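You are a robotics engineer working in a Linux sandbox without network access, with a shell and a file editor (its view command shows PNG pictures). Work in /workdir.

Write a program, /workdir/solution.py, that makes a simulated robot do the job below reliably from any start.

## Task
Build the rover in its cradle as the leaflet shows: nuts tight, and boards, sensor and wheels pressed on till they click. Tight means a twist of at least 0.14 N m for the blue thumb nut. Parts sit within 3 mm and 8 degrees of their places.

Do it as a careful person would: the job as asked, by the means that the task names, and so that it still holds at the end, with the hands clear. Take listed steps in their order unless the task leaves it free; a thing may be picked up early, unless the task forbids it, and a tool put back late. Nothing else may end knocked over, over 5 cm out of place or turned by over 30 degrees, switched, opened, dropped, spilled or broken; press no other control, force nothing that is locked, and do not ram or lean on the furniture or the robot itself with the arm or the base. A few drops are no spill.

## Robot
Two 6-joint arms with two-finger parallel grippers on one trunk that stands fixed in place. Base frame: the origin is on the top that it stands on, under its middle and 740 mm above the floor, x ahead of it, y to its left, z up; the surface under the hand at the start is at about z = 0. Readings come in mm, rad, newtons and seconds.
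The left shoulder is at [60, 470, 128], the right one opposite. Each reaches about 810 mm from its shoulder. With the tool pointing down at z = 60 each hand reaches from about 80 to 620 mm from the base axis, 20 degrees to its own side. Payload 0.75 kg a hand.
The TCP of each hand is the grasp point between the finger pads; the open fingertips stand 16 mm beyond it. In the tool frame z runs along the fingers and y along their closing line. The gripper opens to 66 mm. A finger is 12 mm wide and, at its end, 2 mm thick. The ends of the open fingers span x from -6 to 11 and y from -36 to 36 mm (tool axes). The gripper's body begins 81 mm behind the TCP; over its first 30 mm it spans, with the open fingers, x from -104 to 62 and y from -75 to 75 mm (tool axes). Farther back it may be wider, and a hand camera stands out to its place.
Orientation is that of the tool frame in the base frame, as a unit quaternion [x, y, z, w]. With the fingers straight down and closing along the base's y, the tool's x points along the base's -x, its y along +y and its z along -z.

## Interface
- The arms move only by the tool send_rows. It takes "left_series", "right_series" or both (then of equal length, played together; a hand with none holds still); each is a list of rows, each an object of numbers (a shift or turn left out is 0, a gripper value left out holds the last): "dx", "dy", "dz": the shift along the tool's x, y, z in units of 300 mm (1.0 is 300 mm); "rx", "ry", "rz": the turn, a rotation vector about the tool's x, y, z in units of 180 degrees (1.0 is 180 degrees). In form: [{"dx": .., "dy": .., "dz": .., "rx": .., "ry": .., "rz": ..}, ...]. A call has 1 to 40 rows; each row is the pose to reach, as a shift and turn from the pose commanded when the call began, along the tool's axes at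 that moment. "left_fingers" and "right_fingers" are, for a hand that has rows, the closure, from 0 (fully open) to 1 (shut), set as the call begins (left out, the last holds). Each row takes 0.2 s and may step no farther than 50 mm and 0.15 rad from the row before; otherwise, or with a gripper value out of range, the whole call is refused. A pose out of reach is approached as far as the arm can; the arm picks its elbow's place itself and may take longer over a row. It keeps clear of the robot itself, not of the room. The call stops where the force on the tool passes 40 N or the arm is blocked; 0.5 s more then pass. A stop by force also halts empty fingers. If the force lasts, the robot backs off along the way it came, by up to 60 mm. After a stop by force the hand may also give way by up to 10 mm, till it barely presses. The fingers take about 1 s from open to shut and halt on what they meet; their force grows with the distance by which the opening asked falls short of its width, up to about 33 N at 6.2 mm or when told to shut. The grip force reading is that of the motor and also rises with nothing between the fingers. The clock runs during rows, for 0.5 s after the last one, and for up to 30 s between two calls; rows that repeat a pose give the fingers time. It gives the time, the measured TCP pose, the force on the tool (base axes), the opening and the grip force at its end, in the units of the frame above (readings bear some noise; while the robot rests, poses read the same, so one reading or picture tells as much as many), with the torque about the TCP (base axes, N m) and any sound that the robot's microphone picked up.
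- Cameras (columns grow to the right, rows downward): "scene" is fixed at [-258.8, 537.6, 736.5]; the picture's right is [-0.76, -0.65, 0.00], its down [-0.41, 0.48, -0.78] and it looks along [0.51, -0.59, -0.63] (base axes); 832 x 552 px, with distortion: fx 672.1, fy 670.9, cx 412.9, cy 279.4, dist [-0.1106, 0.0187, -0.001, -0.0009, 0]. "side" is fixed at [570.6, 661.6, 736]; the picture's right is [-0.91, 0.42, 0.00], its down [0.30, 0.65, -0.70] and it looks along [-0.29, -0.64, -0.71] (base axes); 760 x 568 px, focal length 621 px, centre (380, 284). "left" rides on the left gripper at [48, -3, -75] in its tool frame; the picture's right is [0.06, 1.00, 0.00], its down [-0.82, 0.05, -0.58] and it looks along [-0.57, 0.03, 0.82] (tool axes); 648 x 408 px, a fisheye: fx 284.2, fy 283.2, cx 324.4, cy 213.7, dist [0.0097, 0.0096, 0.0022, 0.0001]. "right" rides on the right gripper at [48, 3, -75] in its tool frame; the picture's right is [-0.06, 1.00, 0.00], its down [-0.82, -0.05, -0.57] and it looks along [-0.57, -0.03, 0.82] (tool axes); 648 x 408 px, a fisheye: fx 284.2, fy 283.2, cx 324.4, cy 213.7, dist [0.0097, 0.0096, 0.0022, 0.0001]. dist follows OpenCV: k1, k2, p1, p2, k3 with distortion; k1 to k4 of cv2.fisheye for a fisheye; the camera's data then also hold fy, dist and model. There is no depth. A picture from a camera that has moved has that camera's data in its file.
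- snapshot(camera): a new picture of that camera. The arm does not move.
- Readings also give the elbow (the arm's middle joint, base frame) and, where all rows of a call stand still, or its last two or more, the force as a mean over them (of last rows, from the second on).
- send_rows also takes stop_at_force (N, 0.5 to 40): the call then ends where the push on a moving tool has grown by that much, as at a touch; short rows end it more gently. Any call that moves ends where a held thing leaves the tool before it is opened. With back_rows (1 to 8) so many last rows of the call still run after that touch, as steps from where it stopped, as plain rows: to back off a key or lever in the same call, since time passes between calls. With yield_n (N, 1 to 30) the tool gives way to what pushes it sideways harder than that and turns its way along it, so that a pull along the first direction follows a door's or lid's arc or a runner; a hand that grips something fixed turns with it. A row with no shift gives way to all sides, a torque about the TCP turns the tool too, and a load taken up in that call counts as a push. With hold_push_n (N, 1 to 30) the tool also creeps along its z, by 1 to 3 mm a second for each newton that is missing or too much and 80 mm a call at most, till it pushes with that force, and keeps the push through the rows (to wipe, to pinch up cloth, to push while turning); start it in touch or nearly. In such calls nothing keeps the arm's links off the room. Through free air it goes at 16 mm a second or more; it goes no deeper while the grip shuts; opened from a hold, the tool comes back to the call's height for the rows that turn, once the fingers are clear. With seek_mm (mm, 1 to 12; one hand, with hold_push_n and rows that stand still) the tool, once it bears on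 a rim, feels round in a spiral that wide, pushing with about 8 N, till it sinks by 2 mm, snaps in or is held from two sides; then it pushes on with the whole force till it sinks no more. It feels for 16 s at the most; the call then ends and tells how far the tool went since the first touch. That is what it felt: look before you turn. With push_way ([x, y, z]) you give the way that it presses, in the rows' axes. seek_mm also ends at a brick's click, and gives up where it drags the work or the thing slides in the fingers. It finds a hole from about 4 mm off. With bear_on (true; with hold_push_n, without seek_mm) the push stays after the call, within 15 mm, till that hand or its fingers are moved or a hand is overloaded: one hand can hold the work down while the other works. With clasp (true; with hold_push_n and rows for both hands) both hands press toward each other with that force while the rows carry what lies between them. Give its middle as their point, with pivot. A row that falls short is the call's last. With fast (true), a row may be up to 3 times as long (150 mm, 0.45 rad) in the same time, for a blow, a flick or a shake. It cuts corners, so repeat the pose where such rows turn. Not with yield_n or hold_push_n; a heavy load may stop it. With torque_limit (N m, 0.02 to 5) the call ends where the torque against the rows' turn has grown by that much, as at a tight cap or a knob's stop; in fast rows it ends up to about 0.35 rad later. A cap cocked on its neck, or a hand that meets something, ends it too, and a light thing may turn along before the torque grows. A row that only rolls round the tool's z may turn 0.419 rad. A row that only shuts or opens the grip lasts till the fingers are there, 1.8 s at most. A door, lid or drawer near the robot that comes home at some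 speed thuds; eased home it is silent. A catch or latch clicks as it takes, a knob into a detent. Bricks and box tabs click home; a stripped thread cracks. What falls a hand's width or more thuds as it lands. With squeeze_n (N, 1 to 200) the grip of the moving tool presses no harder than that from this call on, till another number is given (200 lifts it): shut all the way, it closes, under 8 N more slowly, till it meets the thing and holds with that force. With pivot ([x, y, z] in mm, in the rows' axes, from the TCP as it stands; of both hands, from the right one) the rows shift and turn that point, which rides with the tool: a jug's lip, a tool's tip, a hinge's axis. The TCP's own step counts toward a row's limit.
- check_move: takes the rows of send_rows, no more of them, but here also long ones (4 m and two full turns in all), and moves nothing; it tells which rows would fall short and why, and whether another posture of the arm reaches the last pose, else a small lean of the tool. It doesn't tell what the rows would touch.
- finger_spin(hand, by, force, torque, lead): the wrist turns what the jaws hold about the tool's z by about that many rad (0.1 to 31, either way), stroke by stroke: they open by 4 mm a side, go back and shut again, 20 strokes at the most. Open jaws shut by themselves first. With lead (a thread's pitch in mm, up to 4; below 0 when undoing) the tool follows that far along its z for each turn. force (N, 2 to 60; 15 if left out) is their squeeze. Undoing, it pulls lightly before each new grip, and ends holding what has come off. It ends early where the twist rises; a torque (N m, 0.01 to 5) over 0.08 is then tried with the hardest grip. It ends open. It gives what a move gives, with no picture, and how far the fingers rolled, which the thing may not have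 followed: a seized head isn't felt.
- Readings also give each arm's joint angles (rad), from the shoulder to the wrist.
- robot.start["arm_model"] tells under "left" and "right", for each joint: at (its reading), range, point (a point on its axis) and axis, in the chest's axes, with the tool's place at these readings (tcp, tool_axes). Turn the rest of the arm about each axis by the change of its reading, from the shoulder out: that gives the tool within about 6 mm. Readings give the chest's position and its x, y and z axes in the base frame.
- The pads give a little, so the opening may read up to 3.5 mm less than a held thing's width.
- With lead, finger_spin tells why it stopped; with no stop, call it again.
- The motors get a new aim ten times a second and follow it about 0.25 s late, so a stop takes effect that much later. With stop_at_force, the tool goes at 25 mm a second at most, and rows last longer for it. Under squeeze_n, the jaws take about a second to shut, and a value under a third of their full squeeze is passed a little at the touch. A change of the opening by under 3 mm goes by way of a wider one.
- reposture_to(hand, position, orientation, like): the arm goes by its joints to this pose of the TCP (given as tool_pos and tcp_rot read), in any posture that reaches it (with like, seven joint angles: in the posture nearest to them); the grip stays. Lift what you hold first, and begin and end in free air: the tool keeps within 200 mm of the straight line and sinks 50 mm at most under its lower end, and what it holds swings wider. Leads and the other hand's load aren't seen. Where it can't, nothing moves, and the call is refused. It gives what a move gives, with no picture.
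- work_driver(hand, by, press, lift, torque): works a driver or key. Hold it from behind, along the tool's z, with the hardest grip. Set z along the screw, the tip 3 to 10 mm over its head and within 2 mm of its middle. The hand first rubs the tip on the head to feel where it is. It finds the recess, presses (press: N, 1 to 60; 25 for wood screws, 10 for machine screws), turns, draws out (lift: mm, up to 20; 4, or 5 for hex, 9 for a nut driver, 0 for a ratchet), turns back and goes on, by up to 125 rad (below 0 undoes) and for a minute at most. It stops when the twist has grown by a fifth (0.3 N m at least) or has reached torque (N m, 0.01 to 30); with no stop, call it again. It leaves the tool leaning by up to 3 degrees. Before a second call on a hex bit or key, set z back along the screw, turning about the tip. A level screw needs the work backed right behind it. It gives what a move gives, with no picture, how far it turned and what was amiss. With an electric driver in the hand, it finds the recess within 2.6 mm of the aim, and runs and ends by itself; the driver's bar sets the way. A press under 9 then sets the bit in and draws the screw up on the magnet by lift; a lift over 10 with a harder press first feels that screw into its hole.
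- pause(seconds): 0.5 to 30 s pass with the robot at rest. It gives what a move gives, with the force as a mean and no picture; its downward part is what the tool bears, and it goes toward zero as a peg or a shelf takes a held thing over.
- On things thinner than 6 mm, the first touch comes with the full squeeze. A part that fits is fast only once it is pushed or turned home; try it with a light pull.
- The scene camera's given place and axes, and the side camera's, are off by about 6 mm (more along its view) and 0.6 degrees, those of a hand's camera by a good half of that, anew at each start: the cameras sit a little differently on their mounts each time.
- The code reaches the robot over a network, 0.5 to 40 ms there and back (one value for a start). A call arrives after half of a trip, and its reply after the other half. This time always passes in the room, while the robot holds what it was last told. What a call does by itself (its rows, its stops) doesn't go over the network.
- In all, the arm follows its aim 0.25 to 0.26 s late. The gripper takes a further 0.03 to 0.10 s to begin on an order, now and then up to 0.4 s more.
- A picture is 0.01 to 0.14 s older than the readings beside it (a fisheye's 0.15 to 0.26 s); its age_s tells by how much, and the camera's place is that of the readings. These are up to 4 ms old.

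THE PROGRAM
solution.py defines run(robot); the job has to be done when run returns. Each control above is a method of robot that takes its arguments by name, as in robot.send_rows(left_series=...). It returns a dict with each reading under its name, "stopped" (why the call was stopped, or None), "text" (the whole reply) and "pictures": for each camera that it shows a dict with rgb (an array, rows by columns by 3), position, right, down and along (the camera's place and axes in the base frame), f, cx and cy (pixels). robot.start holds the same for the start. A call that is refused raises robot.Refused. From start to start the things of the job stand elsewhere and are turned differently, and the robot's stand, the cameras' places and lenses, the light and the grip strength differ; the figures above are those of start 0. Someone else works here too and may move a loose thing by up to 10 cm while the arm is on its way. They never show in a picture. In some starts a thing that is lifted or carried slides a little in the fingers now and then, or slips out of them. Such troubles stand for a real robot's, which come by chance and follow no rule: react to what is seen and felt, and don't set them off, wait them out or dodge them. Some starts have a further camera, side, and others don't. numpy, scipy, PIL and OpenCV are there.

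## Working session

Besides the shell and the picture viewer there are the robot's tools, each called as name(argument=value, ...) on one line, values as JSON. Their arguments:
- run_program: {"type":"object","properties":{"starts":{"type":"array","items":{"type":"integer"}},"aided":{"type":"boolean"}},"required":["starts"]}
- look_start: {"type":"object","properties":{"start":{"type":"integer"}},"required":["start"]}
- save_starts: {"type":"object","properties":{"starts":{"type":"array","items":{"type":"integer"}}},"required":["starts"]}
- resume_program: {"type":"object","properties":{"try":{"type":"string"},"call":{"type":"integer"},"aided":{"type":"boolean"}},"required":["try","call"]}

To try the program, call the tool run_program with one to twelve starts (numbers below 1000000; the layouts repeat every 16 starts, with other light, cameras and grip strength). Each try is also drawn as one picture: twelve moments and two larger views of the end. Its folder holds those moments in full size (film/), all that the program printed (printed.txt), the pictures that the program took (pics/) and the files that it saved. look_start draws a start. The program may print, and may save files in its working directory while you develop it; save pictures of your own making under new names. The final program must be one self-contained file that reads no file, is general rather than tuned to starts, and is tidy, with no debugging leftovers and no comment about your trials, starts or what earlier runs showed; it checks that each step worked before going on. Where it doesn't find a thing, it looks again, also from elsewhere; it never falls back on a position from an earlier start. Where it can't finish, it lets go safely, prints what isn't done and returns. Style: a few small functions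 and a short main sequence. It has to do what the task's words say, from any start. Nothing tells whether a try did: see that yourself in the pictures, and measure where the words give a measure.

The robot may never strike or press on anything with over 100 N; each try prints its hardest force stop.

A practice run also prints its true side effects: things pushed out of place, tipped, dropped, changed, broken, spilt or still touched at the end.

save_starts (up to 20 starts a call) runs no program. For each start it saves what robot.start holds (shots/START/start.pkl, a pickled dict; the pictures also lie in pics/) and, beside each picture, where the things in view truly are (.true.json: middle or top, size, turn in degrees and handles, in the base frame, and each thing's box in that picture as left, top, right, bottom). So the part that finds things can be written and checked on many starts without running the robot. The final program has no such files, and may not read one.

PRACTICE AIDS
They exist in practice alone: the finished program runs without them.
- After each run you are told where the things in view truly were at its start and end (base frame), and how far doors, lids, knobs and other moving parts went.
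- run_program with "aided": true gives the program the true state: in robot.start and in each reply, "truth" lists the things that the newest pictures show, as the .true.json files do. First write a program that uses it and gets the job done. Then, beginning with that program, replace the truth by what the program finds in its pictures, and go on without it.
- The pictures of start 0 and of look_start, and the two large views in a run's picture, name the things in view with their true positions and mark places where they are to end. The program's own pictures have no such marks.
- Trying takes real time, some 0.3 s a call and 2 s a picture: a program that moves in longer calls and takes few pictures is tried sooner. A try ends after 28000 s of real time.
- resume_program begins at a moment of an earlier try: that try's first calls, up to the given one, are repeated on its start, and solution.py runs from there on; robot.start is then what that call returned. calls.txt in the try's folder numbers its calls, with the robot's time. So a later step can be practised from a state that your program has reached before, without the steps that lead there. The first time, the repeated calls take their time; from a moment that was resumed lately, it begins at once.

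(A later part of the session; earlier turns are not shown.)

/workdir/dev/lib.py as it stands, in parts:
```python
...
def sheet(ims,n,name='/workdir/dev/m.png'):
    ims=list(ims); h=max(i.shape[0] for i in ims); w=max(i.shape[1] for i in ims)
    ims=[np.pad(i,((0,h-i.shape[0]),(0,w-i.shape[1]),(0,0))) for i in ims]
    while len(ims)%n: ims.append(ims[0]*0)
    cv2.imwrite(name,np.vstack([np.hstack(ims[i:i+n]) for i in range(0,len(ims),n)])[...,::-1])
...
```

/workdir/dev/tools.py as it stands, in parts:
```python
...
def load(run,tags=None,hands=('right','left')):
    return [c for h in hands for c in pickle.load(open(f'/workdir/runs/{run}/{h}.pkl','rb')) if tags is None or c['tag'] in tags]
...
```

```bash
cd /workdir; cat dev/vis.py; cat dev/lib.py
```

```text
import cv2
import numpy as np
from scipy.spatial.transform import Rotation

inv, norm = np.linalg.inv, np.linalg.norm


# ---------------------------------------------------------------- poses

def pose(position=(0, 0, 0), rotvec=(0, 0, 0)):
    T = np.eye(4)
    T[:3, :3] = cv2.Rodrigues(np.array(rotvec, float))[0]
    T[:3, 3] = position
    return T


def shift(x=0, y=0, z=0):
    return pose((x, y, z))


def turn(x=0, y=0, z=0):
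    """A rotation, given as a rotation vector in degrees."""
    return pose(rotvec=np.radians([x, y, z]))


def rotvec(T):
    return Rotation.from_matrix(T[:3, :3]).as_rotvec()


def apply(T, points):
    return np.asarray(points) @ T[:3, :3].T + T[:3, 3]


def difference(A, B):
    """Shift and rotation vector, in the outer axes, that take pose B to pose A."""
    return np.r_[A[:3, 3] - B[:3, 3], rotvec(A[:3, :3] @ B[:3, :3].T)]


def moved(T, step):
    out = pose(rotvec=step[3:]) @ T
    out[:3, 3] = T[:3, 3] + step[:3]
    return out


def unit(v):
    return v / (norm(v, axis=-1, keepdims=True) + 1e-12)


# ---------------------------------------------------------------- shapes

COLOURS = {
    "table": (105, 125, 135), "red": (185, 40, 28), "black": (38, 34, 32), "wood": (185, 145, 90),
    "yellow": (185, 150, 20), "steel": (150, 145, 140), "white": (200, 195, 182), "blue": (25, 70, 140),
    "orange": (185, 80, 25), "green": (30, 105, 50), "purple": (75, 35, 110), "mint": (55, 145, 90),
    "hole": (45, 45, 45), "vague": (0, 0, 0)}
PALETTE = np.array(list(COLOURS.values()), np.float32)
VAGUE = len(COLOURS) - 1
OPPONENT = np.array([[.2, .2, .2], [.7, -.7, 0], [.4, .4, -.8]], np.float32)


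def prism(colour, outline, low, high, axis=2, top=None):
    """A convex outline drawn out along an axis, tapering to another outline if one is given."""
    rings = [np.roll(np.c_[ring, np.full(len(ring), level)], axis + 1, axis=1)
             for ring, level in ((outline, low), (outline if top is None else top, high))]
    order = 1 if cv2.contourArea(np.float32(outline), True) > 0 else -1
    return list(COLOURS).index(colour), rings[0][::order], rings[1][::order]


def arc(a, b, radius, start=0, sweep=345, count=24):
    angles = np.radians(np.linspace(start, start + sweep, count))
    return np.c_[a + radius * np.cos(angles), b + radius * np.sin(angles)]


def box(colour, x0, x1, y0, y1, z0, z1, radius=0):
    (x0, x1), (y0, y1), r = sorted((x0, x1)), sorted((y0, y1)), radius
    corners = [(x1 - r, y1 - r), (x0 + r, y1 - r), (x0 + r, y0 + r), (x1 - r, y0 + r)]
    return prism(colour, np.vstack([arc(*c, r, 90 * k, 90, 4 if r else 1) for k, c in enumerate(corners)]), z0, z1)


def rod(colour, a, b, radius, low, high, axis=2):
    return prism(colour, arc(a, b, radius * 1.005), low, high, axis)


class Shape:
    """A rigid set of coloured convex prisms, with sample points along their edges."""

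    def __init__(self, prisms, spacing=1.5):
        self.prisms = prisms
        self.colours = np.array([p[0] for p in prisms])
        planes, samples = [], []
        for index, (colour, low, high) in enumerate(prisms):
            up = unit(np.cross(low[1] - low[0], low[2] - low[1]))
            sides = unit(np.cross(np.roll(low, -1, 0) - low, high - low))
            planes.append(np.c_[np.vstack([sides, up, -up]), np.r_[(sides * low).sum(1), up @ high[0], -up @ low[0]]])
            ups = np.tile(up, (len(low), 1))
            start = np.vstack([low, high, low])
            run = np.vstack([np.roll(low, -1, 0), np.roll(high, -1, 0), high]) - start
            faces = np.c_[np.vstack([sides] * 3), np.vstack([-ups, ups, np.roll(sides, 1, 0)])]
            counts = (norm(run, axis=1) / spacing + .77).astype(int) * (colour != VAGUE)
            edge = np.repeat(np.arange(len(run)), counts)
            share = (np.arange(len(edge)) - (np.cumsum(counts) - counts)[edge] + .5) / counts[edge]
            samples.append(np.c_[start[edge] + run[edge] * share[:, None], unit(run[edge]), faces[edge],
                                 np.full(len(edge), index)])
        self.planes = planes
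        self.points, self.tangents, self.face_a, self.face_b, owner = np.split(np.vstack(samples), [3, 6, 9, 12], 1)
        self.owner = owner[:, 0].astype(int)
        corners = [np.vstack(p[1:]) for p in prisms]
        self.middles = np.array([(c.min(0) + c.max(0)) / 2 for c in corners])
        self.radii = np.array([norm(c - m, axis=1).max() for c, m in zip(corners, self.middles)])

    def cast(self, T, rays):
        """Depth and colour of what unit rays from the origin meet when the shape has pose T."""
        eye, rays = inv(T)[:3, 3], rays @ T[:3, :3]
        depth, colour = np.full(len(rays), np.inf), np.zeros(len(rays), int)
        offsets = self.middles - eye
        close = (offsets ** 2).sum(1) - np.maximum(rays @ offsets.T, 0) ** 2 < self.radii ** 2
        for index in np.flatnonzero(close.any(0)):
            which, planes = np.flatnonzero(close[:, index]), self.planes[index]
            slope = planes[:, :3] @ rays[which].T + 1e-12
            reach = (planes[:, 3] - planes[:, :3] @ eye)[:, None] / slope
            enter, leave = np.where(slope < 0, reach, 0).max(0), np.where(slope > 0, reach, np.inf).min(0)
            hit = (enter < leave) & (enter < depth[which])
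            depth[which[hit]], colour[which[hit]] = enter[hit], self.colours[index]
        return depth, colour


# ---------------------------------------------------------------- pictures

class View:
    """A picture of a hand camera. Poses given to its methods are in the camera's frame."""

    def __init__(self, picture):
        self.rgb = np.ascontiguousarray(picture["rgb"], np.uint8)
        self.focal = np.array([picture["f"], picture["fy"]])
        self.centre = np.array([picture["cx"], picture["cy"]])
        self.lens = np.r_[picture["dist"][::-1], 1]
        self.features = cv2.GaussianBlur(self.rgb.astype(np.float32), (0, 0), .6) @ OPPONENT.T

    def project(self, points):
        radius = norm(points[..., :2], axis=-1) + 1e-9
        angle = np.arctan2(radius, points[..., 2])
        return self.centre + self.focal * points[..., :2] * (angle * np.polyval(self.lens, angle ** 2) / radius)[..., None]

    def rays(self, pixels):
        flat = (pixels - self.centre) / self.focal
        angle = radius = norm(flat, axis=-1, keepdims=True) + 1e-9
        for _ in range(5):
            angle = radius / np.polyval(self.lens, angle ** 2)
        return np.concatenate([flat * np.sin(angle) / radius, np.cos(angle)], -1)

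    def shows(self, pixels, margin=4):
        inside = ((pixels > margin) & (pixels < np.array(self.rgb.shape[1::-1]) - margin)).all(-1)
        return inside & (norm((pixels - self.centre) / self.focal, axis=-1) < 1.08)

    def cast(self, scene, pixels):
        rays = self.rays(pixels)
        depths, colours = map(np.array, zip(*[shape.cast(T, rays) for shape, T in scene]))
        return depths.min(0), colours[depths.argmin(0), np.arange(len(rays))]

    def outline(self, shape, T, others):
        """The shape's visible colour edges: sample numbers, pixels, outward normals and expected colour steps."""
        sight = shape.points - inv(T)[:3, 3]
        which = np.flatnonzero((sight * shape.face_a).sum(1) * (sight * shape.face_b).sum(1) < 0)
        which = which[self.shows(self.project(apply(T, shape.points[which])))]
        points = apply(T, shape.points[which])
        pixels = self.project(points)
        along = self.project(points + .1 * shape.tangents[which] @ T[:3, :3].T) - pixels
        normals = unit(along[:, ::-1] * [1, -1])
        outward = self.project(points + .1 * (shape.face_a + shape.face_b)[which] @ T[:3, :3].T) - pixels
        normals *= np.sign((normals * outward).sum(1))[:, None]
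        depth, colour = self.cast([(shape, T), *others], np.vstack([pixels + k * normals for k in (0, -1.2, 1.2, 3)]))
        (_, inner, outer, beyond), own = colour.reshape(4, -1), shape.colours[shape.owner[which]]
        keep = (depth[:len(which)] > norm(points, axis=1) - .5) & (inner == own) & (outer != own) & (beyond != own)
        keep &= (outer != VAGUE) & (beyond != VAGUE)
        return which[keep], pixels[keep], normals[keep], unit((PALETTE[outer] - PALETTE[own])[keep] @ OPPONENT.T)

    def edge_offsets(self, pixels, normals, steps, reach):
        """How far along each normal the expected colour step lies, and how clear it is (0 to 1)."""
        offsets = np.arange(-reach - 2, reach + 3)
        line = pixels[:, None] + offsets[:, None] * normals[:, None]
        across = (normals[:, ::-1] * [1, -1])[:, None]
        profile = sum(cv2.remap(self.features, (line + k * across).astype(np.float32), None, cv2.INTER_CUBIC,
                                borderMode=cv2.BORDER_REPLICATE) for k in (-1, 0, 1)) / 3
        gradient = profile[:, 2:] - profile[:, :-2]
        size = norm(gradient, axis=2)
        before, here, after = size[:, :-2], size[:, 1:-1], size[:, 2:]
        agreement = (gradient[:, 1:-1] * steps[:, None]).sum(2) / (here + 1e-6)
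        clarity = np.clip((agreement - .3) / .4, 0, 1) * here ** 2 / (here ** 2 + 100)
        clarity *= (here >= before) & (here > after) & (here > 4)
        best = np.arange(len(pixels)), (clarity * here ** .3 * (1 - .5 * (offsets[2:-2] / (reach + 1)) ** 2)).argmax(1)
        fraction = (before - after) / (2 * (before - 2 * here + after) - 1e-6)
        return offsets[2:-2][best[1]] + np.clip(fraction[best], -.5, .5), clarity[best]

    def sensitivity(self, points, T, normals):
        """Pixels that edge points move along their normals for each of the six motions of pose T."""
        points = apply(T, points)
        pixels = self.project(points)
        slope = np.stack([((self.project(points + d) - pixels) * normals).sum(1) * 100 for d in np.eye(3) / 100], 1)
        return np.c_[slope, np.cross(points - T[:3, 3], slope)]

    def fit(self, shape, guess, others=(), prior=None, reaches=(12, 8, 5, 3, 2), start=None):
        """Pull the shape onto the picture's edges. Gives its pose, the share of edges that match, and the
        information matrix. prior is the information matrix of the guess."""
        prior = np.diag([.01] * 3 + [100.] * 3) if prior is None else prior
        T = guess if start is None else start
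        for reach in reaches:
            which, pixels, normals, steps = self.outline(shape, T, others)
            if len(which) < 10:
                return guess, 0, np.zeros((6, 6))
            offsets, clarity = self.edge_offsets(pixels, normals, steps, reach)
            J, step = self.sensitivity(shape.points[which], T, normals), np.zeros(6)
            pull = prior @ difference(guess, T)
            for scale in np.geomspace(reach * .7, max(reach * .15, .45), 6):
                weight = clarity / (1 + ((offsets - J @ step) / scale / 1.5) ** 2) ** 2 / (2 * scale) ** 2
                information = J.T @ (J * weight[:, None])
                step = np.linalg.solve(information + prior, J.T @ (weight * offsets) + pull)
            T = moved(T, step)
        return T, np.mean((abs(offsets - J @ step) < 1) & (clarity > .2)), information
import numpy as np, os, sys, time, pickle, cv2
from scipy.spatial.transform import Rotation as Ro
np.set_printoptions(suppress=True,precision=2,linewidth=200)
DOWN=np.diag([-1.,1,-1])
def rot(v): return Ro.from_rotvec(v).as_matrix()
def rvec(R): return Ro.from_matrix(R).as_rotvec()
def rx(a): return rot([np.radians(a),0,0])
def ry(a): return rot([0,np.radians(a),0])
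def rz(a): return rot([0,0,np.radians(a)])
def pose(p=(0,0,0),R=np.eye(3)):
    T=np.eye(4); T[:3,:3]=R; T[:3,3]=p; return T
inv=np.linalg.inv
def app(T,P): return np.asarray(P)@T[:3,:3].T+T[:3,3]
SH={'left':np.array([60,470,128.]),'right':np.array([60,-470,128.])}
def campose(c): return pose(c['position'],Ro.from_matrix(np.array([c['right'],c['down'],c['along']]).T).as_matrix())
def stretch(h,p,R): return np.linalg.norm(np.array(p)-199.75*R[:,2]-SH[h])
class Arm:
    def __init__(s,robot,name):
        s.r=robot; s.n=name; s.log=[]
        o=robot.start if name+'_tool_pos' in robot.start else robot.pause(seconds=0.5)
        s.read(o); s.cp=s.p.copy(); s.cR=s.R.copy()
    def read(s,o):
        s.o=o; s.p=np.array(o[s.n+'_tool_pos']); s.R=Ro.from_quat(o[s.n+'_tcp_rot']).as_matrix()
        s.f=np.array(o[s.n+'_force']); s.q=np.array(o[s.n+'_joint angles']); s.w=o[s.n+'_grip_width']
    def rows(s,poses):
        return [dict(zip(('dx','dy','dz','rx','ry','rz'),map(float,np.r_[s.cR.T@(np.array(p)-s.cp)/300,rvec(s.cR.T@R)/np.pi]))) for p,R in poses]
    def line(s,p,R,step=30,p0=None,R0=None):
        p0=s.cp if p0 is None else p0; R0=s.cR if R0 is None else R0
        d=np.array(p,float)-p0; w=rvec(R@R0.T)
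        n=int(max(np.linalg.norm(d)/step,np.linalg.norm(w)/0.14))+1
        return [(p0+d*k/n,rot(w*k/n)@R0) for k in range(1,n+1)]
    def play(s,poses,fingers=None,quiet=False,**kw):
        if fingers is not None: kw[s.n+'_fingers']=fingers
        o=s.r.send_rows(**{s.n+'_series':s.rows(poses)},**kw); s.read(o); s.cp=np.array(poses[-1][0],float); s.cR=poses[-1][1]
        extra={k:v for k,v in o.items() if not k.startswith(('left_','right_','chest','text','time_s','pictures','truth')) and 'allow a turn' not in k and v is not None}
        if not quiet or extra: print(s.n[0],o['time_s'],np.round(s.cp,1),'err',s.p-s.cp,np.degrees(rvec(s.R@s.cR.T)),'F',s.f,'w',s.w,extra or '')
        if o['stopped'] or any('out of reach' in k for k in o): s.cp=s.p.copy(); s.cR=s.R.copy()
        return o
    def go(s,p,R=None,step=30,hold=0,**kw):
        R=s.cR if R is None else R
        return s.play(s.line(p,R,step)+[(p,R)]*hold,**kw)
    def snap(s,tag='',cam=None):
        o=s.r.snapshot(camera=cam or s.n); c=o['pictures'][cam or s.n]
        c=dict(c,tag=tag,hand=s.n,cam=cam or s.n,truth=o.get('truth'),p=s.p,R=s.R,q=s.q,w=s.w,cp=s.cp,cR=s.cR)
        s.log.append(c); return c
    def save(s): pickle.dump(s.log,open(s.n+'.pkl','wb'))
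def proj(c,P):
    P=np.asarray(P,float); x,y,z=P[...,0],P[...,1],P[...,2]
    r=np.hypot(x,y)+1e-9; t=np.arctan2(r,z); k=c['dist']; t2=t*t
    d=t*(1+t2*(k[0]+t2*(k[1]+t2*(k[2]+t2*k[3]))))/r
    return np.stack([c['f']*d*x+c['cx'],c['fy']*d*y+c['cy']],-1)
def rays(c,uv):
    uv=np.asarray(uv,float); x=(uv[...,0]-c['cx'])/c['f']; y=(uv[...,1]-c['cy'])/c['fy']; d=np.hypot(x,y)+1e-9; t=d.copy(); k=c['dist']
    for _ in range(12):
        t2=t*t; t=d/(1+t2*(k[0]+t2*(k[1]+t2*(k[2]+t2*k[3]))))
    return np.stack([np.sin(t)*x/d,np.sin(t)*y/d,np.cos(t)],-1)
def sheet(ims,n,name='/workdir/dev/m.png'):
    ims=list(ims); h=max(i.shape[0] for i in ims); w=max(i.shape[1] for i in ims)
    ims=[np.pad(i,((0,h-i.shape[0]),(0,w-i.shape[1]),(0,0))) for i in ims]
    while len(ims)%n: ims.append(ims[0]*0)
    cv2.imwrite(name,np.vstack([np.hstack(ims[i:i+n]) for i in range(0,len(ims),n)])[...,::-1])
def up(im,k): return cv2.resize(np.ascontiguousarray(im),None,fx=k,fy=k,interpolation=cv2.INTER_CUBIC)
def wrap(a): return (a+180)%360-180
def azim(h,p): d=np.array(p)[:2]-SH[h][:2]; return np.degrees(np.arctan2(d[1],d[0]))
def split(R):
    z=-R[:,2]; ax=np.cross([0,0,1],z); n=np.linalg.norm(ax); t=ax/max(n,1e-9)*np.arctan2(n,z[2])
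    Y=rot(-t)@R@DOWN.T
    return t,np.degrees(np.arctan2(Y[1,0],Y[0,0]))
def path(a,p,R,step=30):
    t0,y0=split(a.cR); t1,y1=split(R); p=np.array(p,float)
    y0=azim(a.n,a.cp)+wrap(y0-azim(a.n,a.cp)); y1=azim(a.n,p)+wrap(y1-azim(a.n,p))
    n=int(max(np.linalg.norm(p-a.cp)/step,(np.radians(abs(y1-y0))+np.linalg.norm(t1-t0))/0.14))+1
    return [(a.cp+(p-a.cp)*k/n,rot(t0+(t1-t0)*k/n)@rz(y0+(y1-y0)*k/n)@DOWN) for k in range(1,n+1)]
def travel(a,p,R,hold=2,**kw):
    P=path(a,p,R); P+=P[-1:]*hold
    for i in range(0,len(P),40): o=a.play(P[i:i+40],**kw)
    return o
def view(a,c,yaw,pitch,dist,tag,**kw):
    R=rz(yaw)@ry(pitch)@DOWN
    p=np.array(c)-R@np.array([-.574,0,.819])*dist-R@np.array([48,0,-75])
    if stretch(a.n,p,R)>598 or abs(wrap(yaw-azim(a.n,p-200*R[:,2])))>165: print('skip',tag,yaw,pitch); return
    travel(a,p,R,**kw); return a.snap(tag)
def RY(a): return rot([0,a,0])
def RZ(a): return rot([0,0,a])
def fk(h,q):
    U=RZ(q[0])@RY(q[1]); F=U@RY(q[2]); R=F@RZ(q[3])@RY(q[4])@RZ(q[5])
    return pose(SH[h]+U@[59.55,0,300]+300*F[:,2]+199.75*R[:,2],R)
def ik(h,T):
    w=T[:3,3]-199.75*T[:3,2]-SH[h]; u=np.hypot(59.55,300); d=np.linalg.norm(w); k=np.arctan2(59.55,300)
    az=np.arctan2(w[1],w[0]); bend=np.arccos(np.clip((d*d-u*u-9e4)/(600*u),-1,1))
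    a=np.arctan2(np.hypot(w[0],w[1]),w[2])-np.arctan2(300*np.sin(bend),u+300*np.cos(bend))-k
    e=bend+k
    return np.r_[az,a,e,Ro.from_matrix((RZ(az)@RY(a+e)).T@T[:3,:3]).as_euler('ZYZ')]
def jac(h,q):
    T=fk(h,q); J=[]
    for d in np.eye(6)*1e-5:
        U=fk(h,q+d); J.append(np.r_[U[:3,3]-T[:3,3],rvec(U[:3,:3]@T[:3,:3].T)]/1e-5)
    return np.array(J).T
def myq(h,q): return np.array(q)[[0,1,3,4,5,6]]*([1]*6 if h=='right' else [-1,1,1,-1,1,-1])
def sync(a,p,R):
    o=a.r.reposture_to(hand=a.n,position=list(map(float,p)),orientation=list(map(float,Ro.from_matrix(R).as_quat()))); a.read(o); a.cp=np.array(p,float); a.cR=R
    return o
def qplay(a,qs,**kw):
    return a.play([(T[:3,3],T[:3,:3]) for T in [fk(a.n,q) for q in qs]],**kw)
```

```bash
cd /workdir; cat dev/tools.py; cat dev/cal_c2.py; cat dev/cal_p.py
```

```text
import pickle,sys,time
from vis import *
from lib import sheet,up,campose,myq,fk,ik,jac
np.set_printoptions(suppress=True,precision=2,linewidth=200)
def load(run,tags=None,hands=('right','left')):
    return [c for h in hands for c in pickle.load(open(f'/workdir/runs/{run}/{h}.pkl','rb')) if tags is None or c['tag'] in tags]
def draw(v,items,k=2,crop=None,others=(),gamma=.7):
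    im=up((255*(v.rgb/255)**gamma).astype('uint8'),k); allp=[]
    for i,(sh,T) in enumerate(items):
        w,px,n,st=v.outline(sh,T,[x for j,x in enumerate(items) if j!=i]+list(others))
        if not len(w): continue
        off,cl=v.edge_offsets(px,n,st,2); allp.append(px)
        for p,o,c in zip(px,off,cl): cv2.circle(im,tuple(int(round(16*((x+.5)*k-.5))) for x in p),12,(0,255,0) if abs(o)<1 and c>.2 else (255,0,255),-1,cv2.LINE_AA,4)
    if crop:
        c=(allp[0].min(0)+allp[0].max(0))/2 if allp else v.centre
        im=cv2.getRectSubPix(im,(int(crop[0]*k),int(crop[1]*k)),(float(round(c[0]*k))+.5,float(round(c[1]*k))+.5))
    return im
def rectify(v,T,xr,yr,z,k=8,axis=2,grid=10):
    xs=np.arange(xr[0]*k,xr[1]*k)/k; ys=np.arange(yr[1]*k,yr[0]*k,-1)/k
    X,Y=np.meshgrid(xs,ys); P=np.roll(np.stack([X,Y,X*0+z],-1),axis+1,-1)
    im=cv2.remap((255*(v.rgb/255)**.7).astype('uint8'),v.project(apply(T,P)).astype('float32'),None,cv2.INTER_CUBIC)
    for x in range(-200,200,grid):
        for y in range(-200,200,grid):
            cv2.drawMarker(im,(int((x-xr[0])*k),int((yr[1]-y)*k)),(0,255,255),cv2.MARKER_CROSS,5)
        cv2.putText(im,str(x),(int((x-xr[0])*k)-10,12),0,.4,(255,255,0)); cv2.putText(im,str(x),(0,int((yr[1]-x)*k)+4),0,.4,(255,255,0))
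    return im
def calibrate(make,par,views,Ts,others,free=None,sig=1.0,reaches=(5,4,3,3,2,2),priors=None,T0=None,keys=None):
    """joint fit of shared dimensions and per-view poses"""
    par=dict(par); free=list(free or par); p0=np.array([par[k] for k in free],float); n=len(free); Ts=list(Ts); T0=T0 or list(Ts)
    for reach in reaches:
        M={}
        for key in set(keys or [()]):
            sh=make(*key,**par); D=[]
            for k in free:
                for e in (1e-4,-1e-4):
                    s2=make(*key,**{**par,k:par[k]+e})
                    if s2.points.shape==sh.points.shape: break
                D.append((s2.points-sh.points)/e)
            M[key]=sh,np.array(D)
        H=np.eye(n)/sig**2; g=(p0-[par[k] for k in free])/sig**2; sc=[]; rs=[]
        for i,v in enumerate(views):
            pr=np.diag([.001]*3+[10.]*3) if priors is None else priors[i]
            sh,D=M[keys[i] if keys else ()]
            Ts[i],s,_=v.fit(sh,T0[i],others[i],pr,(reach,),start=Ts[i]); sc.append(s)
            if s<.35: continue
            w,px,nr,st=v.outline(sh,Ts[i],others[i]); off,cl=v.edge_offsets(px,nr,st,reach)
            J=v.sensitivity(sh.points[w],Ts[i],nr); K=np.einsum('kij,ij->ik',D[:,w]@Ts[i][:3,:3].T,J[:,:3])
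            wt=cl/(1+(off/(reach*.4))**2)**2; rs+=list(off[cl>.2])
            A=J.T@(J*wt[:,None])+pr; B=K.T@(J*wt[:,None])
            H+=K.T@(K*wt[:,None])-B@inv(A)@B.T; g+=K.T@(wt*off)-B@inv(A)@(J.T@(wt*off)+pr@difference(T0[i],Ts[i]))
        for k,d in zip(free,np.linalg.solve(H,g)): par[k]+=d
    print('scores',np.round(np.percentile(sc,[0,10,50,100]),2),'mad px',round(1.48*np.median(np.abs(rs)),3))
    print(', '.join(f'{k}={par[k]:.2f}'+(f'(~{s:.1f})' if s>.15 else '') for k,s in zip(free,np.sqrt(np.diag(inv(H))))))
    return par,Ts
def rect(x0,x1,y0,y1):
    y0,y1=sorted((y0,y1)); return [(x1,y1),(x0,y1),(x0,y0),(x1,y0)]
from functools import lru_cache
@lru_cache(None)
def fingers(w,t0=.38,t1=2.3,x0=-21.47,x1=13.06,y0=4.9,y1=26,hx=5,cx=0):
    return Shape([prism('black',rect(x0,x1,s*(w/2+y0),s*(w/2+y1)),-30,16,top=rect(cx-hx,cx+hx,s*(w/2+t0),s*(w/2+t1))) for s in (-1,1)]+[box('vague',-35,x1+8,s*(w/2+y0),s*(w/2+y1+10),-90,-30) for s in (-1,1)],1)
MT={'left':pose((48.4,-2.9,-74.3),(-0.4903,-0.4616,1.4603)),'right':pose((47.8,2.4,-75.7),(-0.4694,-0.4981,1.575))}
def tp(c): T=np.eye(4); T[:3,:3]=c['R']; T[:3,3]=c['p']; return T
def mount(C):
    R=[View(c).fit(fingers(66),inv(MT[c['hand']]),(),np.diag([.1]*3+[1/.006**2]*3),(25,20,12,8,5,3,2)) for c in C[-6:]]
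    return inv(max(R,key=lambda r:r[1])[0])
def truth(c,name):
    return [t for t in c['truth'] if name in t['name']]
def search(v,sh,T,others,n=30,st=12,sr=.05,good=.75,reaches=(16,12,8,5,3,2)):
    rng=np.random.default_rng(0); best=(T,0)
    for i in range(n):
        U,s,_=v.fit(sh,moved(T,rng.normal(size=6)*([st]*3+[sr]*3)*(i>0)),others,None,reaches)
        if s>best[1]: best=U,s
        if s>good: break
    return best
def fq(c):
    h=c['hand']; q=myq(h,c['q']); J=jac(h,q)[:3]
    return q+J.T@np.linalg.solve(J@J.T+np.eye(3)*(.1/.0003)**2,c['p']-fk(h,q)[:3,3])
def cam5(c):
    if c['hand']=='left': return tp(c)@MT['left']
    return fk('right',fq(c)+np.radians([-0.05,-0.06,-0.29,0.24,0.21,-3.05]))@moved(MT['right'],np.r_[-2.76,2.29,1.65,np.radians([-.21,.21,0])])
from tools import *
def rim(x0,x1,y0,y1,t,h,c,d):
    y0,y1=sorted((y0,y1)); pr=np.array([(t,0),(0,0),(0,h-d),(c,h),(t,h)])
    return [prism('black',pr*[s,1]+[y,0],x0-t,x1+t,0) for s,y in ((-1,y0),(1,y1))]+[prism('black',(pr*[s,1]+[x,0])[:,::-1],y0-t,y1+t,1) for s,x in ((-1,x0),(1,x1))]
def make(s0,s1,sw,b0,b1,bw,m0,m1,mi,mo,a,b,ts,tb,tm,hs,hb,hm,cs,cb,cm,ds,db,dm,th,k0,k1,ki,kt,kh,W,r,f,g,gh,gr,gt,gc):
    P=[prism('red',np.vstack([[(-86.5,a),(-86.5,-a),(b,-W)],arc(86.5-r,-W+r,r,-90,90,5),arc(86.5-r,W-r,r,0,90,5),[(b,W)]]),-th,0)]
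    P+=rim(s0,s1,-sw,sw,ts,hs,cs,ds)+rim(b0,b1,-bw,bw,tb,hb,cb,db)
    for s in (-1,1): P+=rim(m0,m1,s*mi,s*mo,tm,hm,cm,dm)+[box('black',k0,k1,s*ki,s*(ki+kt),0,kh)]
    for x in (f,g): P+=[rod('vague',x,0,2.2,0,gh-8),rod('steel',x,0,gr,gh-8,gh-gc),prism('steel',arc(x,0,gr),gh-gc,gh,top=arc(x,0,gt))]
    return Shape(P,2)
if __name__=='__main__':
  par=dict(s0=-81.9,s1=-63,sw=23.5,b0=-23,b1=46.3,bw=17.6,m0=6,m1=72.3,mi=32.7,mo=52.3,a=33.9,b=-63.5,ts=2.4,tb=2.4,tm=2.5,hs=4,hb=5.5,hm=6.5,cs=1.2,cb=1.2,cm=1.2,ds=2,db=2,dm=2,th=4,k0=60,k1=74,ki=29,kt=2.3,kh=15.5,W=55,r=6,f=-46.4,g=69.7,gh=37,gr=2.5,gt=1.5,gc=1.5)
  V=[];Ts=[];O=[];CC=[]; sh=make(**par)
  for run,h in (('005_start13','right'),('008_start3','right'),('008_start3','left'),('008_start7','right'),('008_start7','left')):
    C=load(run,['chassis'] if run<'006' else ['wide'],[h]); M=mount(C)
    for c in C:
        v=View(c); oth=[(fingers(66),inv(M))]; x,y,_=truth(c,'chassis')[0]['centre']
        U,s=search(v,sh,inv(tp(c)@M)@shift(x,y,32),oth,good=.7,n=12)
        V.append(v);Ts.append(U);O.append(oth);CC.append(dict(c,run=run,rgb=None,M=M,ch=(x,y)))
  par,Ts=calibrate(make,par,V,Ts,O,sig=.5,reaches=(5,4,3,3,2,2,2,2))
  sh=make(**par)
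  for run,h in (('008_start3','right'),('008_start3','left'),('008_start7','right'),('008_start7','left')):
    M=mount(load(run,['wide'],[h]))
    for c in load(run,['chassis'],[h]):
        v=View(c); oth=[(fingers(66),inv(M))]; x,y,_=truth(c,'chassis')[0]['centre']
        U,s=search(v,sh,inv(tp(c)@M)@shift(x,y,32),oth,good=.8,n=12); Ts.append(U);CC.append(dict(c,run=run,rgb=None,M=M,ch=(x,y)))
  pickle.dump((par,Ts,CC),open('ch.pkl','wb'))
from tools import *
def rr(a0,a1,b0,b1,r):
    cs=[(a1-r,b1-r),(a0+r,b1-r),(a0+r,b0+r),(a1-r,b0+r)]
    return np.vstack([arc(*c,r,90*k,90,4) for k,c in enumerate(cs)])
def soft(col,x0,x1,y0,y1,z0,z1,r):
    c=r*.586; o=rr(x0,x1,y0,y1,r); i=rr(x0+c,x1-c,y0+c,y1-c,r-c)
    return [prism(col,i,z0,z0+c,top=o),prism(col,o,z0+c,z1-c),prism(col,o,z1-c,z1,top=i)]
def motor(s,g0,w,h,r,c0,cw,ch,cr,mw,mr,e0,sx,sr,sl,L):
    can=np.clip(arc(0,0,mr),[-mw,-99],[mw,99]); can=can[cv2.convexHull(np.float32(can),returnPoints=False)[:,0]]
    a=np.degrees(np.arccos(mw/mr)); can=np.vstack([arc(0,h/2,mr,k+a,180-2*a,6) for k in (0,180)])
    return Shape(soft('yellow',g0,32.5,-w,w,0,h,r)+[prism('yellow',rr(-cw,cw,h/2-ch,h/2+ch,cr),c0,g0,0),prism('steel',can,e0,c0,0),prism('black',can,L,e0,0),
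      rod('white',h/2,sx,sr,*sorted((s*w,s*sl)),1)],1)
def sensor(b0,bh,p0,h,w,t,cy,cz,cr,c0,pw,z0,z1):
    return Shape([box('orange',b0,9,-w,w,0,bh),box('orange',p0,9,-w,w,bh,h),box('blue',p0-t,p0,-pw,pw,z0,z1)]+[rod('steel',s*cy,cz,cr,c0,p0-t,0) for s in(-1,1)]+[rod('vague',s*cy,cz,cr-1,c0-.1,c0,0) for s in(-1,1)],1)
def board(L,t,h0,h1,hi,ho,hh,u0,u1,uw,uh,ax,bx,ay,ar,k0,k1,ka,kb,kh):
    return Shape([box('green',-L,L,-27,27,0,t,2),box('steel',u0,u1,-uw,uw,t,uh),box('vague',k0,k1,ka,kb,t,kh)]+[box('black',h0,h1,s*hi,s*ho,t,hh) for s in(-1,1)]+[rod('table',x,s*ay,ar,t-.1,t+.02) for x in(ax,bx) for s in (-1,1)],1.2)
def shield(L,z0,a0,a1,ai,ao,ah,k0,k1,kw,kh,cx,cy,cr,ch):
    return Shape([box('purple',-L,L,-27,27,z0,10,2),box('black',k0,k1,-kw,kw,10,kh)]+[p for s in(-1,1) for p in (box('mint',a0,a1,s*ai,s*ao,10,ah),box('vague',-23,23,s*22,s*26,0,z0),rod('vague',cx,s*cy,cr,10,ch))],1.2)
def battery(w,h,r,lx,ly):
    return Shape(soft('blue',-34,34,-w,w,0,h,r)+[box('white',-lx,lx,-ly,ly,h-.1,h+.1)],1.2)
def deck(w,t,r,a0,a1,aw,ar,h0,h1,hr,p0,p1,py,pr,ph,qr,qh):
    return Shape([box('white',-70,70,-w,w,0,t,r),box('white',a0,a1,-aw,aw,0,t,ar)]+[rod('hole',x,0,hr,t-.1,t+.02) for x in (h0,h1)]+[p for x in (p0,p1) for s in (-1,1) for p in (rod('black',x,s*py,pr,t,ph),rod('black',x,s*py,qr,ph,qh))],1.5)
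def wheel(R,w,r):
    return Shape([rod('black',0,0,R,-w,w,1),rod('yellow',0,0,r,-w-.05,-w,1),rod('yellow',0,0,r,w,w+.05,1)],1.5)
def nut(z0,h,hr,br):
    return Shape([rod('blue',0,0,11,z0,h),rod('blue',0,0,br,0,z0),rod('black',0,0,hr,h-.1,h+.02)],.7)
def sleeve(R,hr):
    return Shape([rod('white',0,0,R,0,22.6),rod('hole',0,0,hr,22.5,22.62)],.8)
J={'motorR':(lambda **k:motor(-1,**k),'gear',dict(g0=-4.5,w=9.4,h=22.4,r=1.5,c0=-11.5,cw=8.5,ch=11,cr=4,mw=7.6,mr=10,e0=-28.5,sx=18.5,sr=2.7,sl=23,L=-32.5),turn(z=-4)@shift(1,7)),
'sensor':(sensor,'sensor',dict(b0=-9,bh=6,p0=4,h=28,w=23,t=1.6,cy=12.5,cz=17.5,cr=8,c0=-9.5,pw=22.5,z0=7,z1=27),turn(z=90)),
'board':(board,'controller',dict(L=37,t=1.6,h0=-23.5,h1=23.5,hi=21.8,ho=26.5,hh=10,u0=22,u1=37.5,uw=6,uh=9,ax=-31.7,bx=31.7,ay=16.2,ar=2,k0=-22,k1=13,ka=-16,kb=-4,kh=5),turn(z=90)@shift(1)),
'shield':(shield,'shield',dict(L=30,z0=8.4,a0=-12,a1=12,ai=18.5,ao=26.5,ah=20,k0=7.5,k1=23.5,kw=8,kh=18,cx=-18,cy=6,cr=4,ch=19),turn(z=90)@shift(1.5)),
'battery':(battery,'batt',dict(w=17,h=18,r=3,lx=27,ly=12),turn(z=90)),
'deck':(deck,'deck',dict(w=28.5,t=4,r=7,a0=28,a1=59,aw=52,ar=4,h0=-58,h1=58,hr=3,p0=-29,p1=34.5,py=16.2,pr=3.5,ph=9,qr=1.5,qh=14),turn(z=90)@shift(z=8)@turn(y=5)),
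'wheel':(wheel,'wheel',dict(R=27.5,w=10,r=22),shift(z=27.3)),
'nut':(nut,'nut',dict(z0=4,h=13,hr=2.5,br=6),shift()),
'sleeve':(sleeve,'sleeve',dict(R=6,hr=3),shift())}
if __name__=='__main__':
  ims=[]
  for tag,(mk,name,par,off) in J.items():
    if sys.argv[1:] and tag not in sys.argv[1:]: continue
    C=load('005_start13',[tag]); V=[];Ts=[];O=[];P=[];G=[]; sh=mk(**par); Ms={h:mount([c for c in C if c['hand']==h]) for h in {c['hand'] for c in C}}
    for c in C:
        v=View(c); oth=[(fingers(66),inv(Ms[c['hand']]))]; t=min(truth(c,name),key=lambda t:norm(t['centre']-c['p']))
        g=inv(cam5(c))@shift(*t['centre'][:2])@turn(z=t['yaw']*(tag!='wheel'))@off
        U,s=search(v,sh,g,oth,good=.6,n=25,st=2 if c['hand']=='right' else 6,sr=.02,reaches=(8,5,3,2) if c['hand']=='right' else (16,12,8,5,3,2))
        if s>.4: V.append(v);Ts.append(U);O.append(oth); G.append(c)
    T0=None; P=None
    if all(c['hand']=='right' for c in G):
        W=[cam5(c)@U for c,U in zip(G,Ts)]; d=np.median([difference(w,W[0]) for w in W],0); Wm=moved(W[0],d); print('world',Wm[:3,3],rotvec(Wm)*57.3)
        T0=[inv(cam5(c))@Wm for c in G]; P=[np.diag([1.]*3+[1/.01**2]*3)]*len(G)
    print(tag,len(V),len(C)); par,Ts=calibrate(mk,par,V,Ts,O,sig=1,reaches=(4,4,3,3,2,2,2),T0=T0,priors=P)
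    ims+=[draw(V[i],[(mk(**par),Ts[i])],*((1,(360,300)) if tag=='deck' else (4,(90,75)) if tag in('nut','sleeve') else (2,(180,150))),O[i]) for i in (0,2)]
  sheet(ims,min(len(ims),6))
```

```bash
cd /workdir; cat dev/cal_a.py; cat dev/lay.py; cat solution.py; cd dev; python3 lay.py
```

```text
from tools import *
from scipy.optimize import least_squares
par,Ts,CC=pickle.load(open('ch.pkl','rb'))
def fq(c):
    h=c['hand']; q=myq(h,c['q']); J=jac(h,q)[:3]
    return q+J.T@np.linalg.solve(J@J.T+np.eye(3)*(.1/.0003)**2,c['p']-fk(h,q)[:3,3])
S=np.array([1,1,1,57.3,57.3,57.3])
for key in sorted({(c['run'],c['hand']) for c in CC}):
    D=[(c,T,fq(c)) for c,T in zip(CC,Ts) if (c['run'],c['hand'])==key]; h=key[1]
    wide=np.array([c['tag']=='wide' or key[0]<'006' for c,T,q in D])
    def res(x,raw=False):
        Ch=moved(shift(*D[0][0]['ch'],35),np.r_[x[12:15],0,0,x[15]]); M=moved(MT[h],x[6:12])
        r=np.array([difference(Ch@inv(T)@inv(M),fk(h,q+x[:6])) for c,T,q in D])*S
        return r if raw else np.r_[(r*[1,1,1,3,3,3]*np.where(wide,1,.3)[:,None]).ravel(),x[12:15]*3,x[15]*200,x[9:12]*100]
    o=least_squares(res,np.zeros(16)); r=res(o.x,True)
    print(key,'off deg',o.x[:6]*57.3,'mount',o.x[6:12]*S,'fing',difference(D[0][0]['M'],MT[h])*S,'ch',o.x[12:15])
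    print('   raw mean',res(np.zeros(16),True)[wide].mean(0),'res wide',r[wide].std(0),'local',r[~wide].std(0) if (~wide).any() else '')
    if key==('008_start7','right'): print(r[wide].round(1)); print(r[~wide][:25:2].round(2))
import json,glob,pickle,sys
def things(s):
    out=[]
    for f in glob.glob(f'/workdir/shots/{s}/pics/*.true.json'):
        for t in json.load(open(f))['things']:
            if not any(o['name']==t['name'] and o.get('centre')==t.get('centre') for o in out): out.append(t)
    return sorted(out,key=lambda t:t['name'])
if __name__=='__main__':
    from collections import defaultdict
    D=defaultdict(list)
    for s in range(16):
        for t in things(s): D[t['name']].append((s,t))
    for n,l in D.items():
        print(n,set(tuple(t['size']) for s,t in l), set(k for s,t in l for k in t))
        print('  '+'; '.join(f"{s}:{int(t['centre'][0])},{int(t['centre'][1])},{int(t['centre'][2])} y{int(t['yaw'])} t{t['tilt']}" for s,t in l))
import sys; sys.path.insert(0,'/workdir/dev')
from lib import *
def run(robot):
    sys.stdout=open("log.txt","w",buffering=1)
    L=Arm(robot,'left'); a=Arm(robot,'right')
    travel(L,[250,300,250],DOWN)
    c=np.array([269,-20,110.])
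    travel(a,c+[0,0,30],DOWN); sync(a,c,DOWN)
    q0=ik(a.n,pose(c,DOWN)); d=np.array([5.5,13,-9,5,7,9])/1000
    for j in (0,4):
        e=np.eye(6)[j]/1000
        qplay(a,[q0-e*12,q0],quiet=True)
        for k in range(0,22):
            qplay(a,[q0+e*k],quiet=True); a.snap(f'ramp{j}')
    rng=np.random.default_rng(0)
    for mode in ('d1','d2','comp'):
      for i in range(8):
        qplay(a,[q0+rng.normal(0,1.3,6)*d]*2,quiet=True)
        if mode=='d1': qplay(a,[q0+d*x*(-1)**k for k,x in enumerate(np.linspace(3,.5,20))]+[q0],quiet=True)
        if mode=='d2': qplay(a,[q0+d*x*(-1)**k for k,x in enumerate(np.linspace(1.7,.5,14)) for _ in (0,1)]+[q0],quiet=True)
        if mode=='comp': qplay(a,[q0-d*2.5]*2+[q0+d*x for x in np.linspace(0,1,8)]+[q0+d*.5],quiet=True)
        a.snap(mode)
    a.save()
battery pack {(34.0, 68.0, 18.0)} {'yaw', 'centre', 'name', 'foot_top_z', 'size', 'box', 'tilt'}
  0:138,156,9 y18 t0; 1:91,8,9 y155 t0; 2:232,344,9 y87 t0; 3:397,116,9 y-107 t0; 4:453,70,9 y26 t0; 5:454,54,9 y-179 t0; 6:72,270,9 y-113 t0; 7:184,-132,9 y158 t0; 8:118,150,9 y87 t0; 9:97,-24,9 y-7 t0; 10:-12,108,9 y17 t0; 11:31,310,9 y79 t0; 12:128,33,9 y10 t0; 13:418,106,9 y-116 t0; 14:390,132,9 y-101 t0; 15:453,-17,9 y153 t0
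blue thumb nut {(22.0, 22.0, 13.0)} {'yaw', 'centre', 'name', 'foot_top_z', 'size', 'box', 'tilt'}
  0:430,-403,7 y-14 t0; 0:512,-75,7 y-144 t0; 1:580,-146,7 y-177 t0; 1:416,89,7 y-123 t0; 2:124,-257,7 y73 t0; 2:416,-154,7 y26 t0; 3:26,-352,7 y151 t0; 3:184,-248,7 y-61 t0; 4:106,-15,7 y-172 t0; 4:171,-24,7 y-83 t0; 5:482,-210,7 y-50 t0; 5:438,-149,7 y-79 t0; 6:187,-298,7 y-127 t0; 6:298,163,7 y170 t0; 7:165,64,7 y-28 t0; 7:273,-147,7 y-144 t0; 8:171,-71,7 y-143 t0; 8:319,-268,7 y-96 t0; 9:285,-222,7 y109 t0; 9:345,126,7 y-65 t0; 10:328,140,7 y-57 t0; 10:201,136,7 y162 t0; 11:259,137,7 y112 t0; 11:269,-204,7 y11 t0; 12:431,-100,7 y158 t0; 12:423,123,7 y117 t0; 13:310,-212,7 y39 t0; 13:260,98,7 y89 t0; 14:322,-257,7 y114 t0; 14:157,-28,7 y164 t0; 15:155,-348,7 y139 t0; 15:499,-343,7 y169 t0
distance sensor {(46.0, 18.0, 28.0)} {'yaw', 'centre', 'name', 'foot_top_z', 'size', 'box', 'tilt'}
  0:418,40,14 y-140 t0; 1:459,165,14 y106 t0; 2:400,-63,14 y-59 t0; 3:379,-301,14 y35 t0; 4:401,-185,14 y-144 t0; 5:379,-405,14 y28 t0; 6:391,-249,14 y24 t0; 7:436,29,14 y148 t0; 8:252,-346,14 y1 t0; 9:503,-210,14 y129 t0; 10:312,-332,14 y-127 t0; 11:297,-78,14 y-129 t0; 12:502,-62,14 y-83 t0; 13:443,-282,14 y159 t0; 14:477,-95,14 y46 t0; 15:413,-297,14 y121 t0
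gear motor {(22.0, 65.0, 33.0)} {'yaw', 'centre', 'name', 'foot_top_z', 'size', 'box', 'tilt'}
  0:257,181,11 y155 t90; 0:246,-209,11 y-27 t90; 1:172,85,11 y-145 t90; 1:157,-192,11 y9 t90; 2:227,213,11 y166 t90; 2:97,-38,11 y24 t90; 3:236,207,11 y-150 t90; 3:86,-98,11 y31 t90; 4:170,30,11 y-163 t90; 4:232,-190,11 y28 t90; 5:170,76,11 y165 t90; 5:245,-281,11 y-32 t90; 6:233,174,11 y176 t90; 6:281,-225,11 y8 t90; 7:155,204,11 y145 t90; 7:171,-225,11 y26 t90; 8:167,69,11 y-154 t90; 8:198,-262,11 y28 t90; 9:199,142,11 y146 t90; 9:258,-139,11 y34 t90; 10:154,191,11 y-172 t90; 10:29,-201,11 y-10 t90; 11:77,247,11 y166 t90; 11:49,-83,11 y-6 t90; 12:266,121,11 y138 t90; 12:153,-145,11 y-6 t90; 13:138,112,11 y-153 t90; 13:186,-186,11 y-19 t90; 14:282,181,11 y169 t90; 14:265,-167,11 y-26 t90; 15:106,37,11 y-154 t90; 15:156,-156,11 y9 t90
motor shield {(54.0, 60.0, 20.0)} {'yaw', 'centre', 'name', 'foot_top_z', 'size', 'box', 'tilt'}
  0:493,-333,10 y145 t0; 1:400,-117,10 y-163 t0; 2:373,-301,10 y95 t0; 3:280,-371,10 y-132 t0; 4:324,-431,10 y-11 t0; 5:275,-192,10 y-87 t0; 6:202,-152,10 y-57 t0; 7:348,-345,10 y-42 t0; 8:415,-413,10 y-62 t0; 9:351,-289,10 y-22 t0; 10:145,-290,10 y-81 t0; 11:283,-335,10 y32 t0; 12:503,-397,10 y-66 t0; 13:63,-245,10 y-76 t0; 14:149,-301,10 y-23 t0; 15:309,-461,10 y179 t0
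rover chassis {(110.0, 173.0, 55.0)} {'yaw', 'centre', 'name', 'foot_top_z', 'size', 'box', 'tilt'}
  0:339,-60,45 y-90 t0; 1:339,-10,45 y-90 t0; 2:288,40,45 y-90 t0; 3:289,-10,45 y-90 t0; 4:339,-60,45 y-90 t0; 5:339,-60,45 y-90 t0; 6:289,40,45 y-90 t0; 7:289,-10,45 y-90 t0; 8:339,-60,45 y-90 t0; 9:339,-10,45 y-90 t0; 10:189,-10,45 y-90 t0; 11:188,40,45 y-90 t0; 12:339,-10,45 y-90 t0; 13:339,-10,45 y-90 t0; 14:339,-10,45 y-90 t0; 15:289,-60,45 y-90 t0
rover controller board {(54.0, 74.0, 10.0)} {'yaw', 'centre', 'name', 'foot_top_z', 'size', 'box', 'tilt'}
  0:472,-173,5 y-146 t0; 1:183,-296,5 y17 t0; 2:180,-169,5 y160 t0; 3:180,-145,5 y-158 t0; 4:68,-92,5 y79 t0; 5:243,-433,5 y45 t0; 6:103,-139,5 y-162 t0; 7:-11,-283,5 y25 t0; 8:284,-449,5 y6 t0; 9:304,-418,5 y142 t0; 10:15,-321,5 y-23 t0; 11:-53,-254,5 y28 t0; 12:365,-316,5 y117 t0; 13:268,-338,5 y-77 t0; 14:296,-379,5 y141 t0; 15:243,-277,5 y-139 t0
rover deck {(104.0, 140.0, 14.0)} {'yaw', 'centre', 'name', 'foot_top_z', 'size', 'box', 'tilt'}
  0:489,297,12 y-171 t7; 1:382,359,10 y-126 t3; 2:427,375,15 y-12 t8; 3:400,319,19 y-81 t10; 4:466,271,17 y-136 t7; 5:403,287,16 y66 t8; 6:320,379,17 y50 t8; 7:330,371,13 y-36 t6; 8:353,237,20 y-174 t10; 9:469,296,16 y-19 t8; 10:271,341,15 y-27 t8; 11:222,399,15 y150 t7; 12:464,383,13 y158 t5; 13:475,341,15 y-13 t6; 14:285,306,7 y18 t0; 15:246,236,14 y104 t6
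rover leaflet {(420.0, 193.0, 265.0)} {'yaw', 'centre', 'name', 'foot_top_z', 'size', 'box', 'tilt'}
  0:649,-95,133 y-90 t0; 1:656,113,133 y-90 t0; 2:606,46,133 y-89 t0; 3:602,6,133 y-91 t0; 4:615,-139,133 y-91 t0; 5:657,73,133 y-90 t0; 6:533,53,133 y-87 t0; 7:585,-53,133 y-93 t0; 8:619,-109,133 y-93 t0; 9:641,-13,133 y-90 t0; 10:478,35,133 y-86 t0; 11:495,-11,133 y-91 t0; 12:656,27,133 y-89 t0; 13:627,-71,133 y-95 t0; 14:647,-15,133 y-95 t0; 15:615,34,133 y-91 t0
rover wheel {(56.0, 56.0, 20.0)} {'yaw', 'centre', 'name', 'foot_top_z', 'size', 'box', 'tilt'}
  0:390,135,27 y0 t90; 0:390,-255,27 y0 t90; 1:390,185,27 y0 t90; 1:390,-205,27 y0 t90; 2:340,235,27 y0 t90; 2:340,-155,27 y0 t90; 3:340,185,27 y0 t90; 3:340,-205,27 y0 t90; 4:390,135,27 y0 t90; 4:390,-255,27 y0 t90; 5:390,135,27 y0 t90; 5:390,-255,27 y0 t90; 6:340,235,27 y0 t90; 6:340,-155,27 y0 t90; 7:340,185,27 y0 t90; 7:340,-205,27 y0 t90; 8:390,135,27 y0 t90; 8:390,-255,27 y0 t90; 9:390,185,27 y0 t90; 9:390,-205,27 y0 t90; 10:240,185,27 y0 t90; 10:240,-205,27 y0 t90; 11:240,235,27 y0 t90; 11:240,-155,27 y0 t90; 12:390,185,27 y0 t90; 12:390,-205,27 y0 t90; 13:390,185,27 y0 t90; 13:390,-205,27 y0 t90; 14:390,185,27 y0 t90; 14:390,-205,27 y0 t90; 15:340,135,27 y0 t90; 15:340,-255,27 y0 t90
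spacer sleeve {(13.0, 12.0, 23.0)} {'yaw', 'centre', 'name', 'foot_top_z', 'size', 'box', 'tilt'}
  0:252,122,11 y-116 t0; 0:195,13,11 y32 t0; 1:196,-79,11 y-45 t0; 1:483,79,11 y-44 t0; 2:190,-80,11 y69 t0; 2:57,114,11 y89 t0; 3:113,-226,11 y-28 t0; 3:302,-129,11 y-116 t0; 4:191,-75,11 y169 t0; 4:326,154,11 y31 t0; 5:94,-123,11 y23 t0; 5:310,114,11 y-32 t0; 6:89,80,11 y85 t0; 6:366,122,11 y143 t0; 7:448,-151,11 y-23 t0; 7:267,116,11 y-162 t0; 8:296,99,11 y-51 t0; 8:485,156,11 y125 t0; 9:501,-16,11 y154 t0; 9:296,317,11 y36 t0; 10:324,-43,11 y175 t0; 10:39,239,11 y104 t0; 11:20,170,11 y71 t0; 11:348,171,11 y27 t0; 12:173,217,11 y-7 t0; 12:203,203,11 y80 t0; 13:154,49,11 y-27 t0; 13:200,-65,11 y-80 t0; 14:474,92,11 y-45 t0; 14:454,-148,11 y49 t0; 15:243,72,11 y37 t0; 15:342,46,11 y-82 t0
```

View /workdir/start0/pics/000_scene.png

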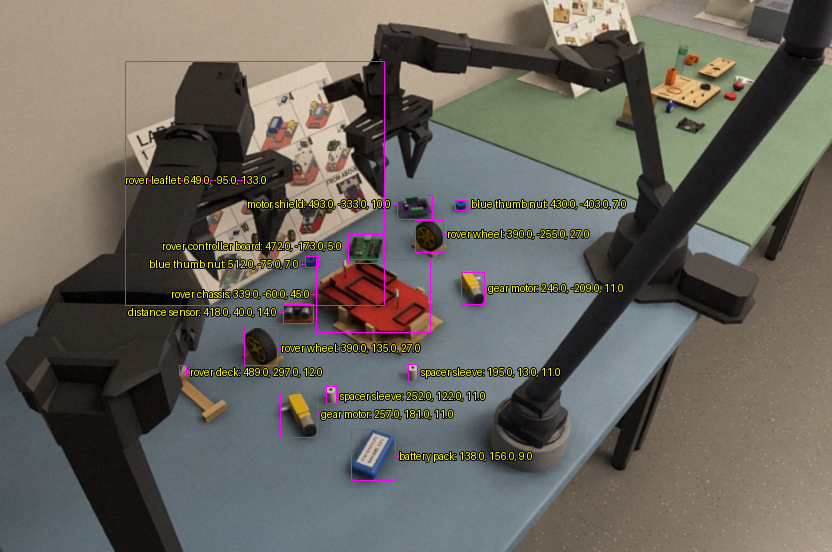

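View /workdir/start0/pics/000_right.png

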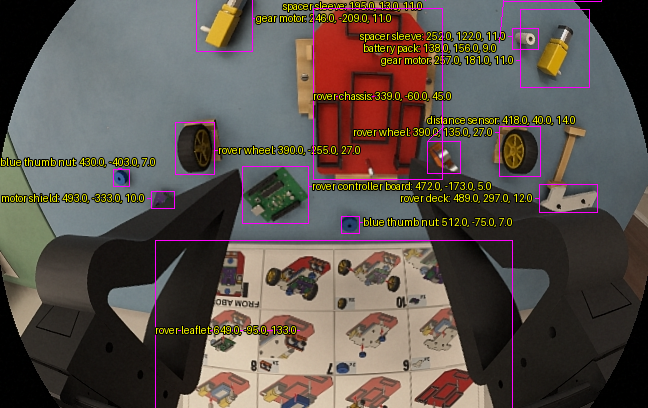

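```bash
cd /workdir/dev; cat > t1.py <<'E'
from tools import *
from collections import Counter
C=load('005_start13'); print(Counter((c['hand'],c['tag']) for c in C))
ims=[]
for tag,idx in (('chassis',(0,5)),('wheel',(0,3)),('deck',(0,2))):
    D=[c for c in C if c['tag']==tag]
    ims+=[(255*(D[i]['rgb']/255)**.75).astype('uint8')[:,60:-60] for i in idx]
sheet(ims,3)
E
python3 t1.py
```

```text
Counter({('right', 'wheel'): 18, ('right', 'sensor'): 18, ('right', 'board'): 18, ('right', 'shield'): 18, ('right', 'motorR'): 15, ('left', 'deck'): 14, ('right', 'chassis'): 13, ('left', 'motorL'): 12, ('right', 'nut'): 6, ('left', 'battery'): 3, ('left', 'nut'): 3, ('left', 'sleeve'): 3})
```

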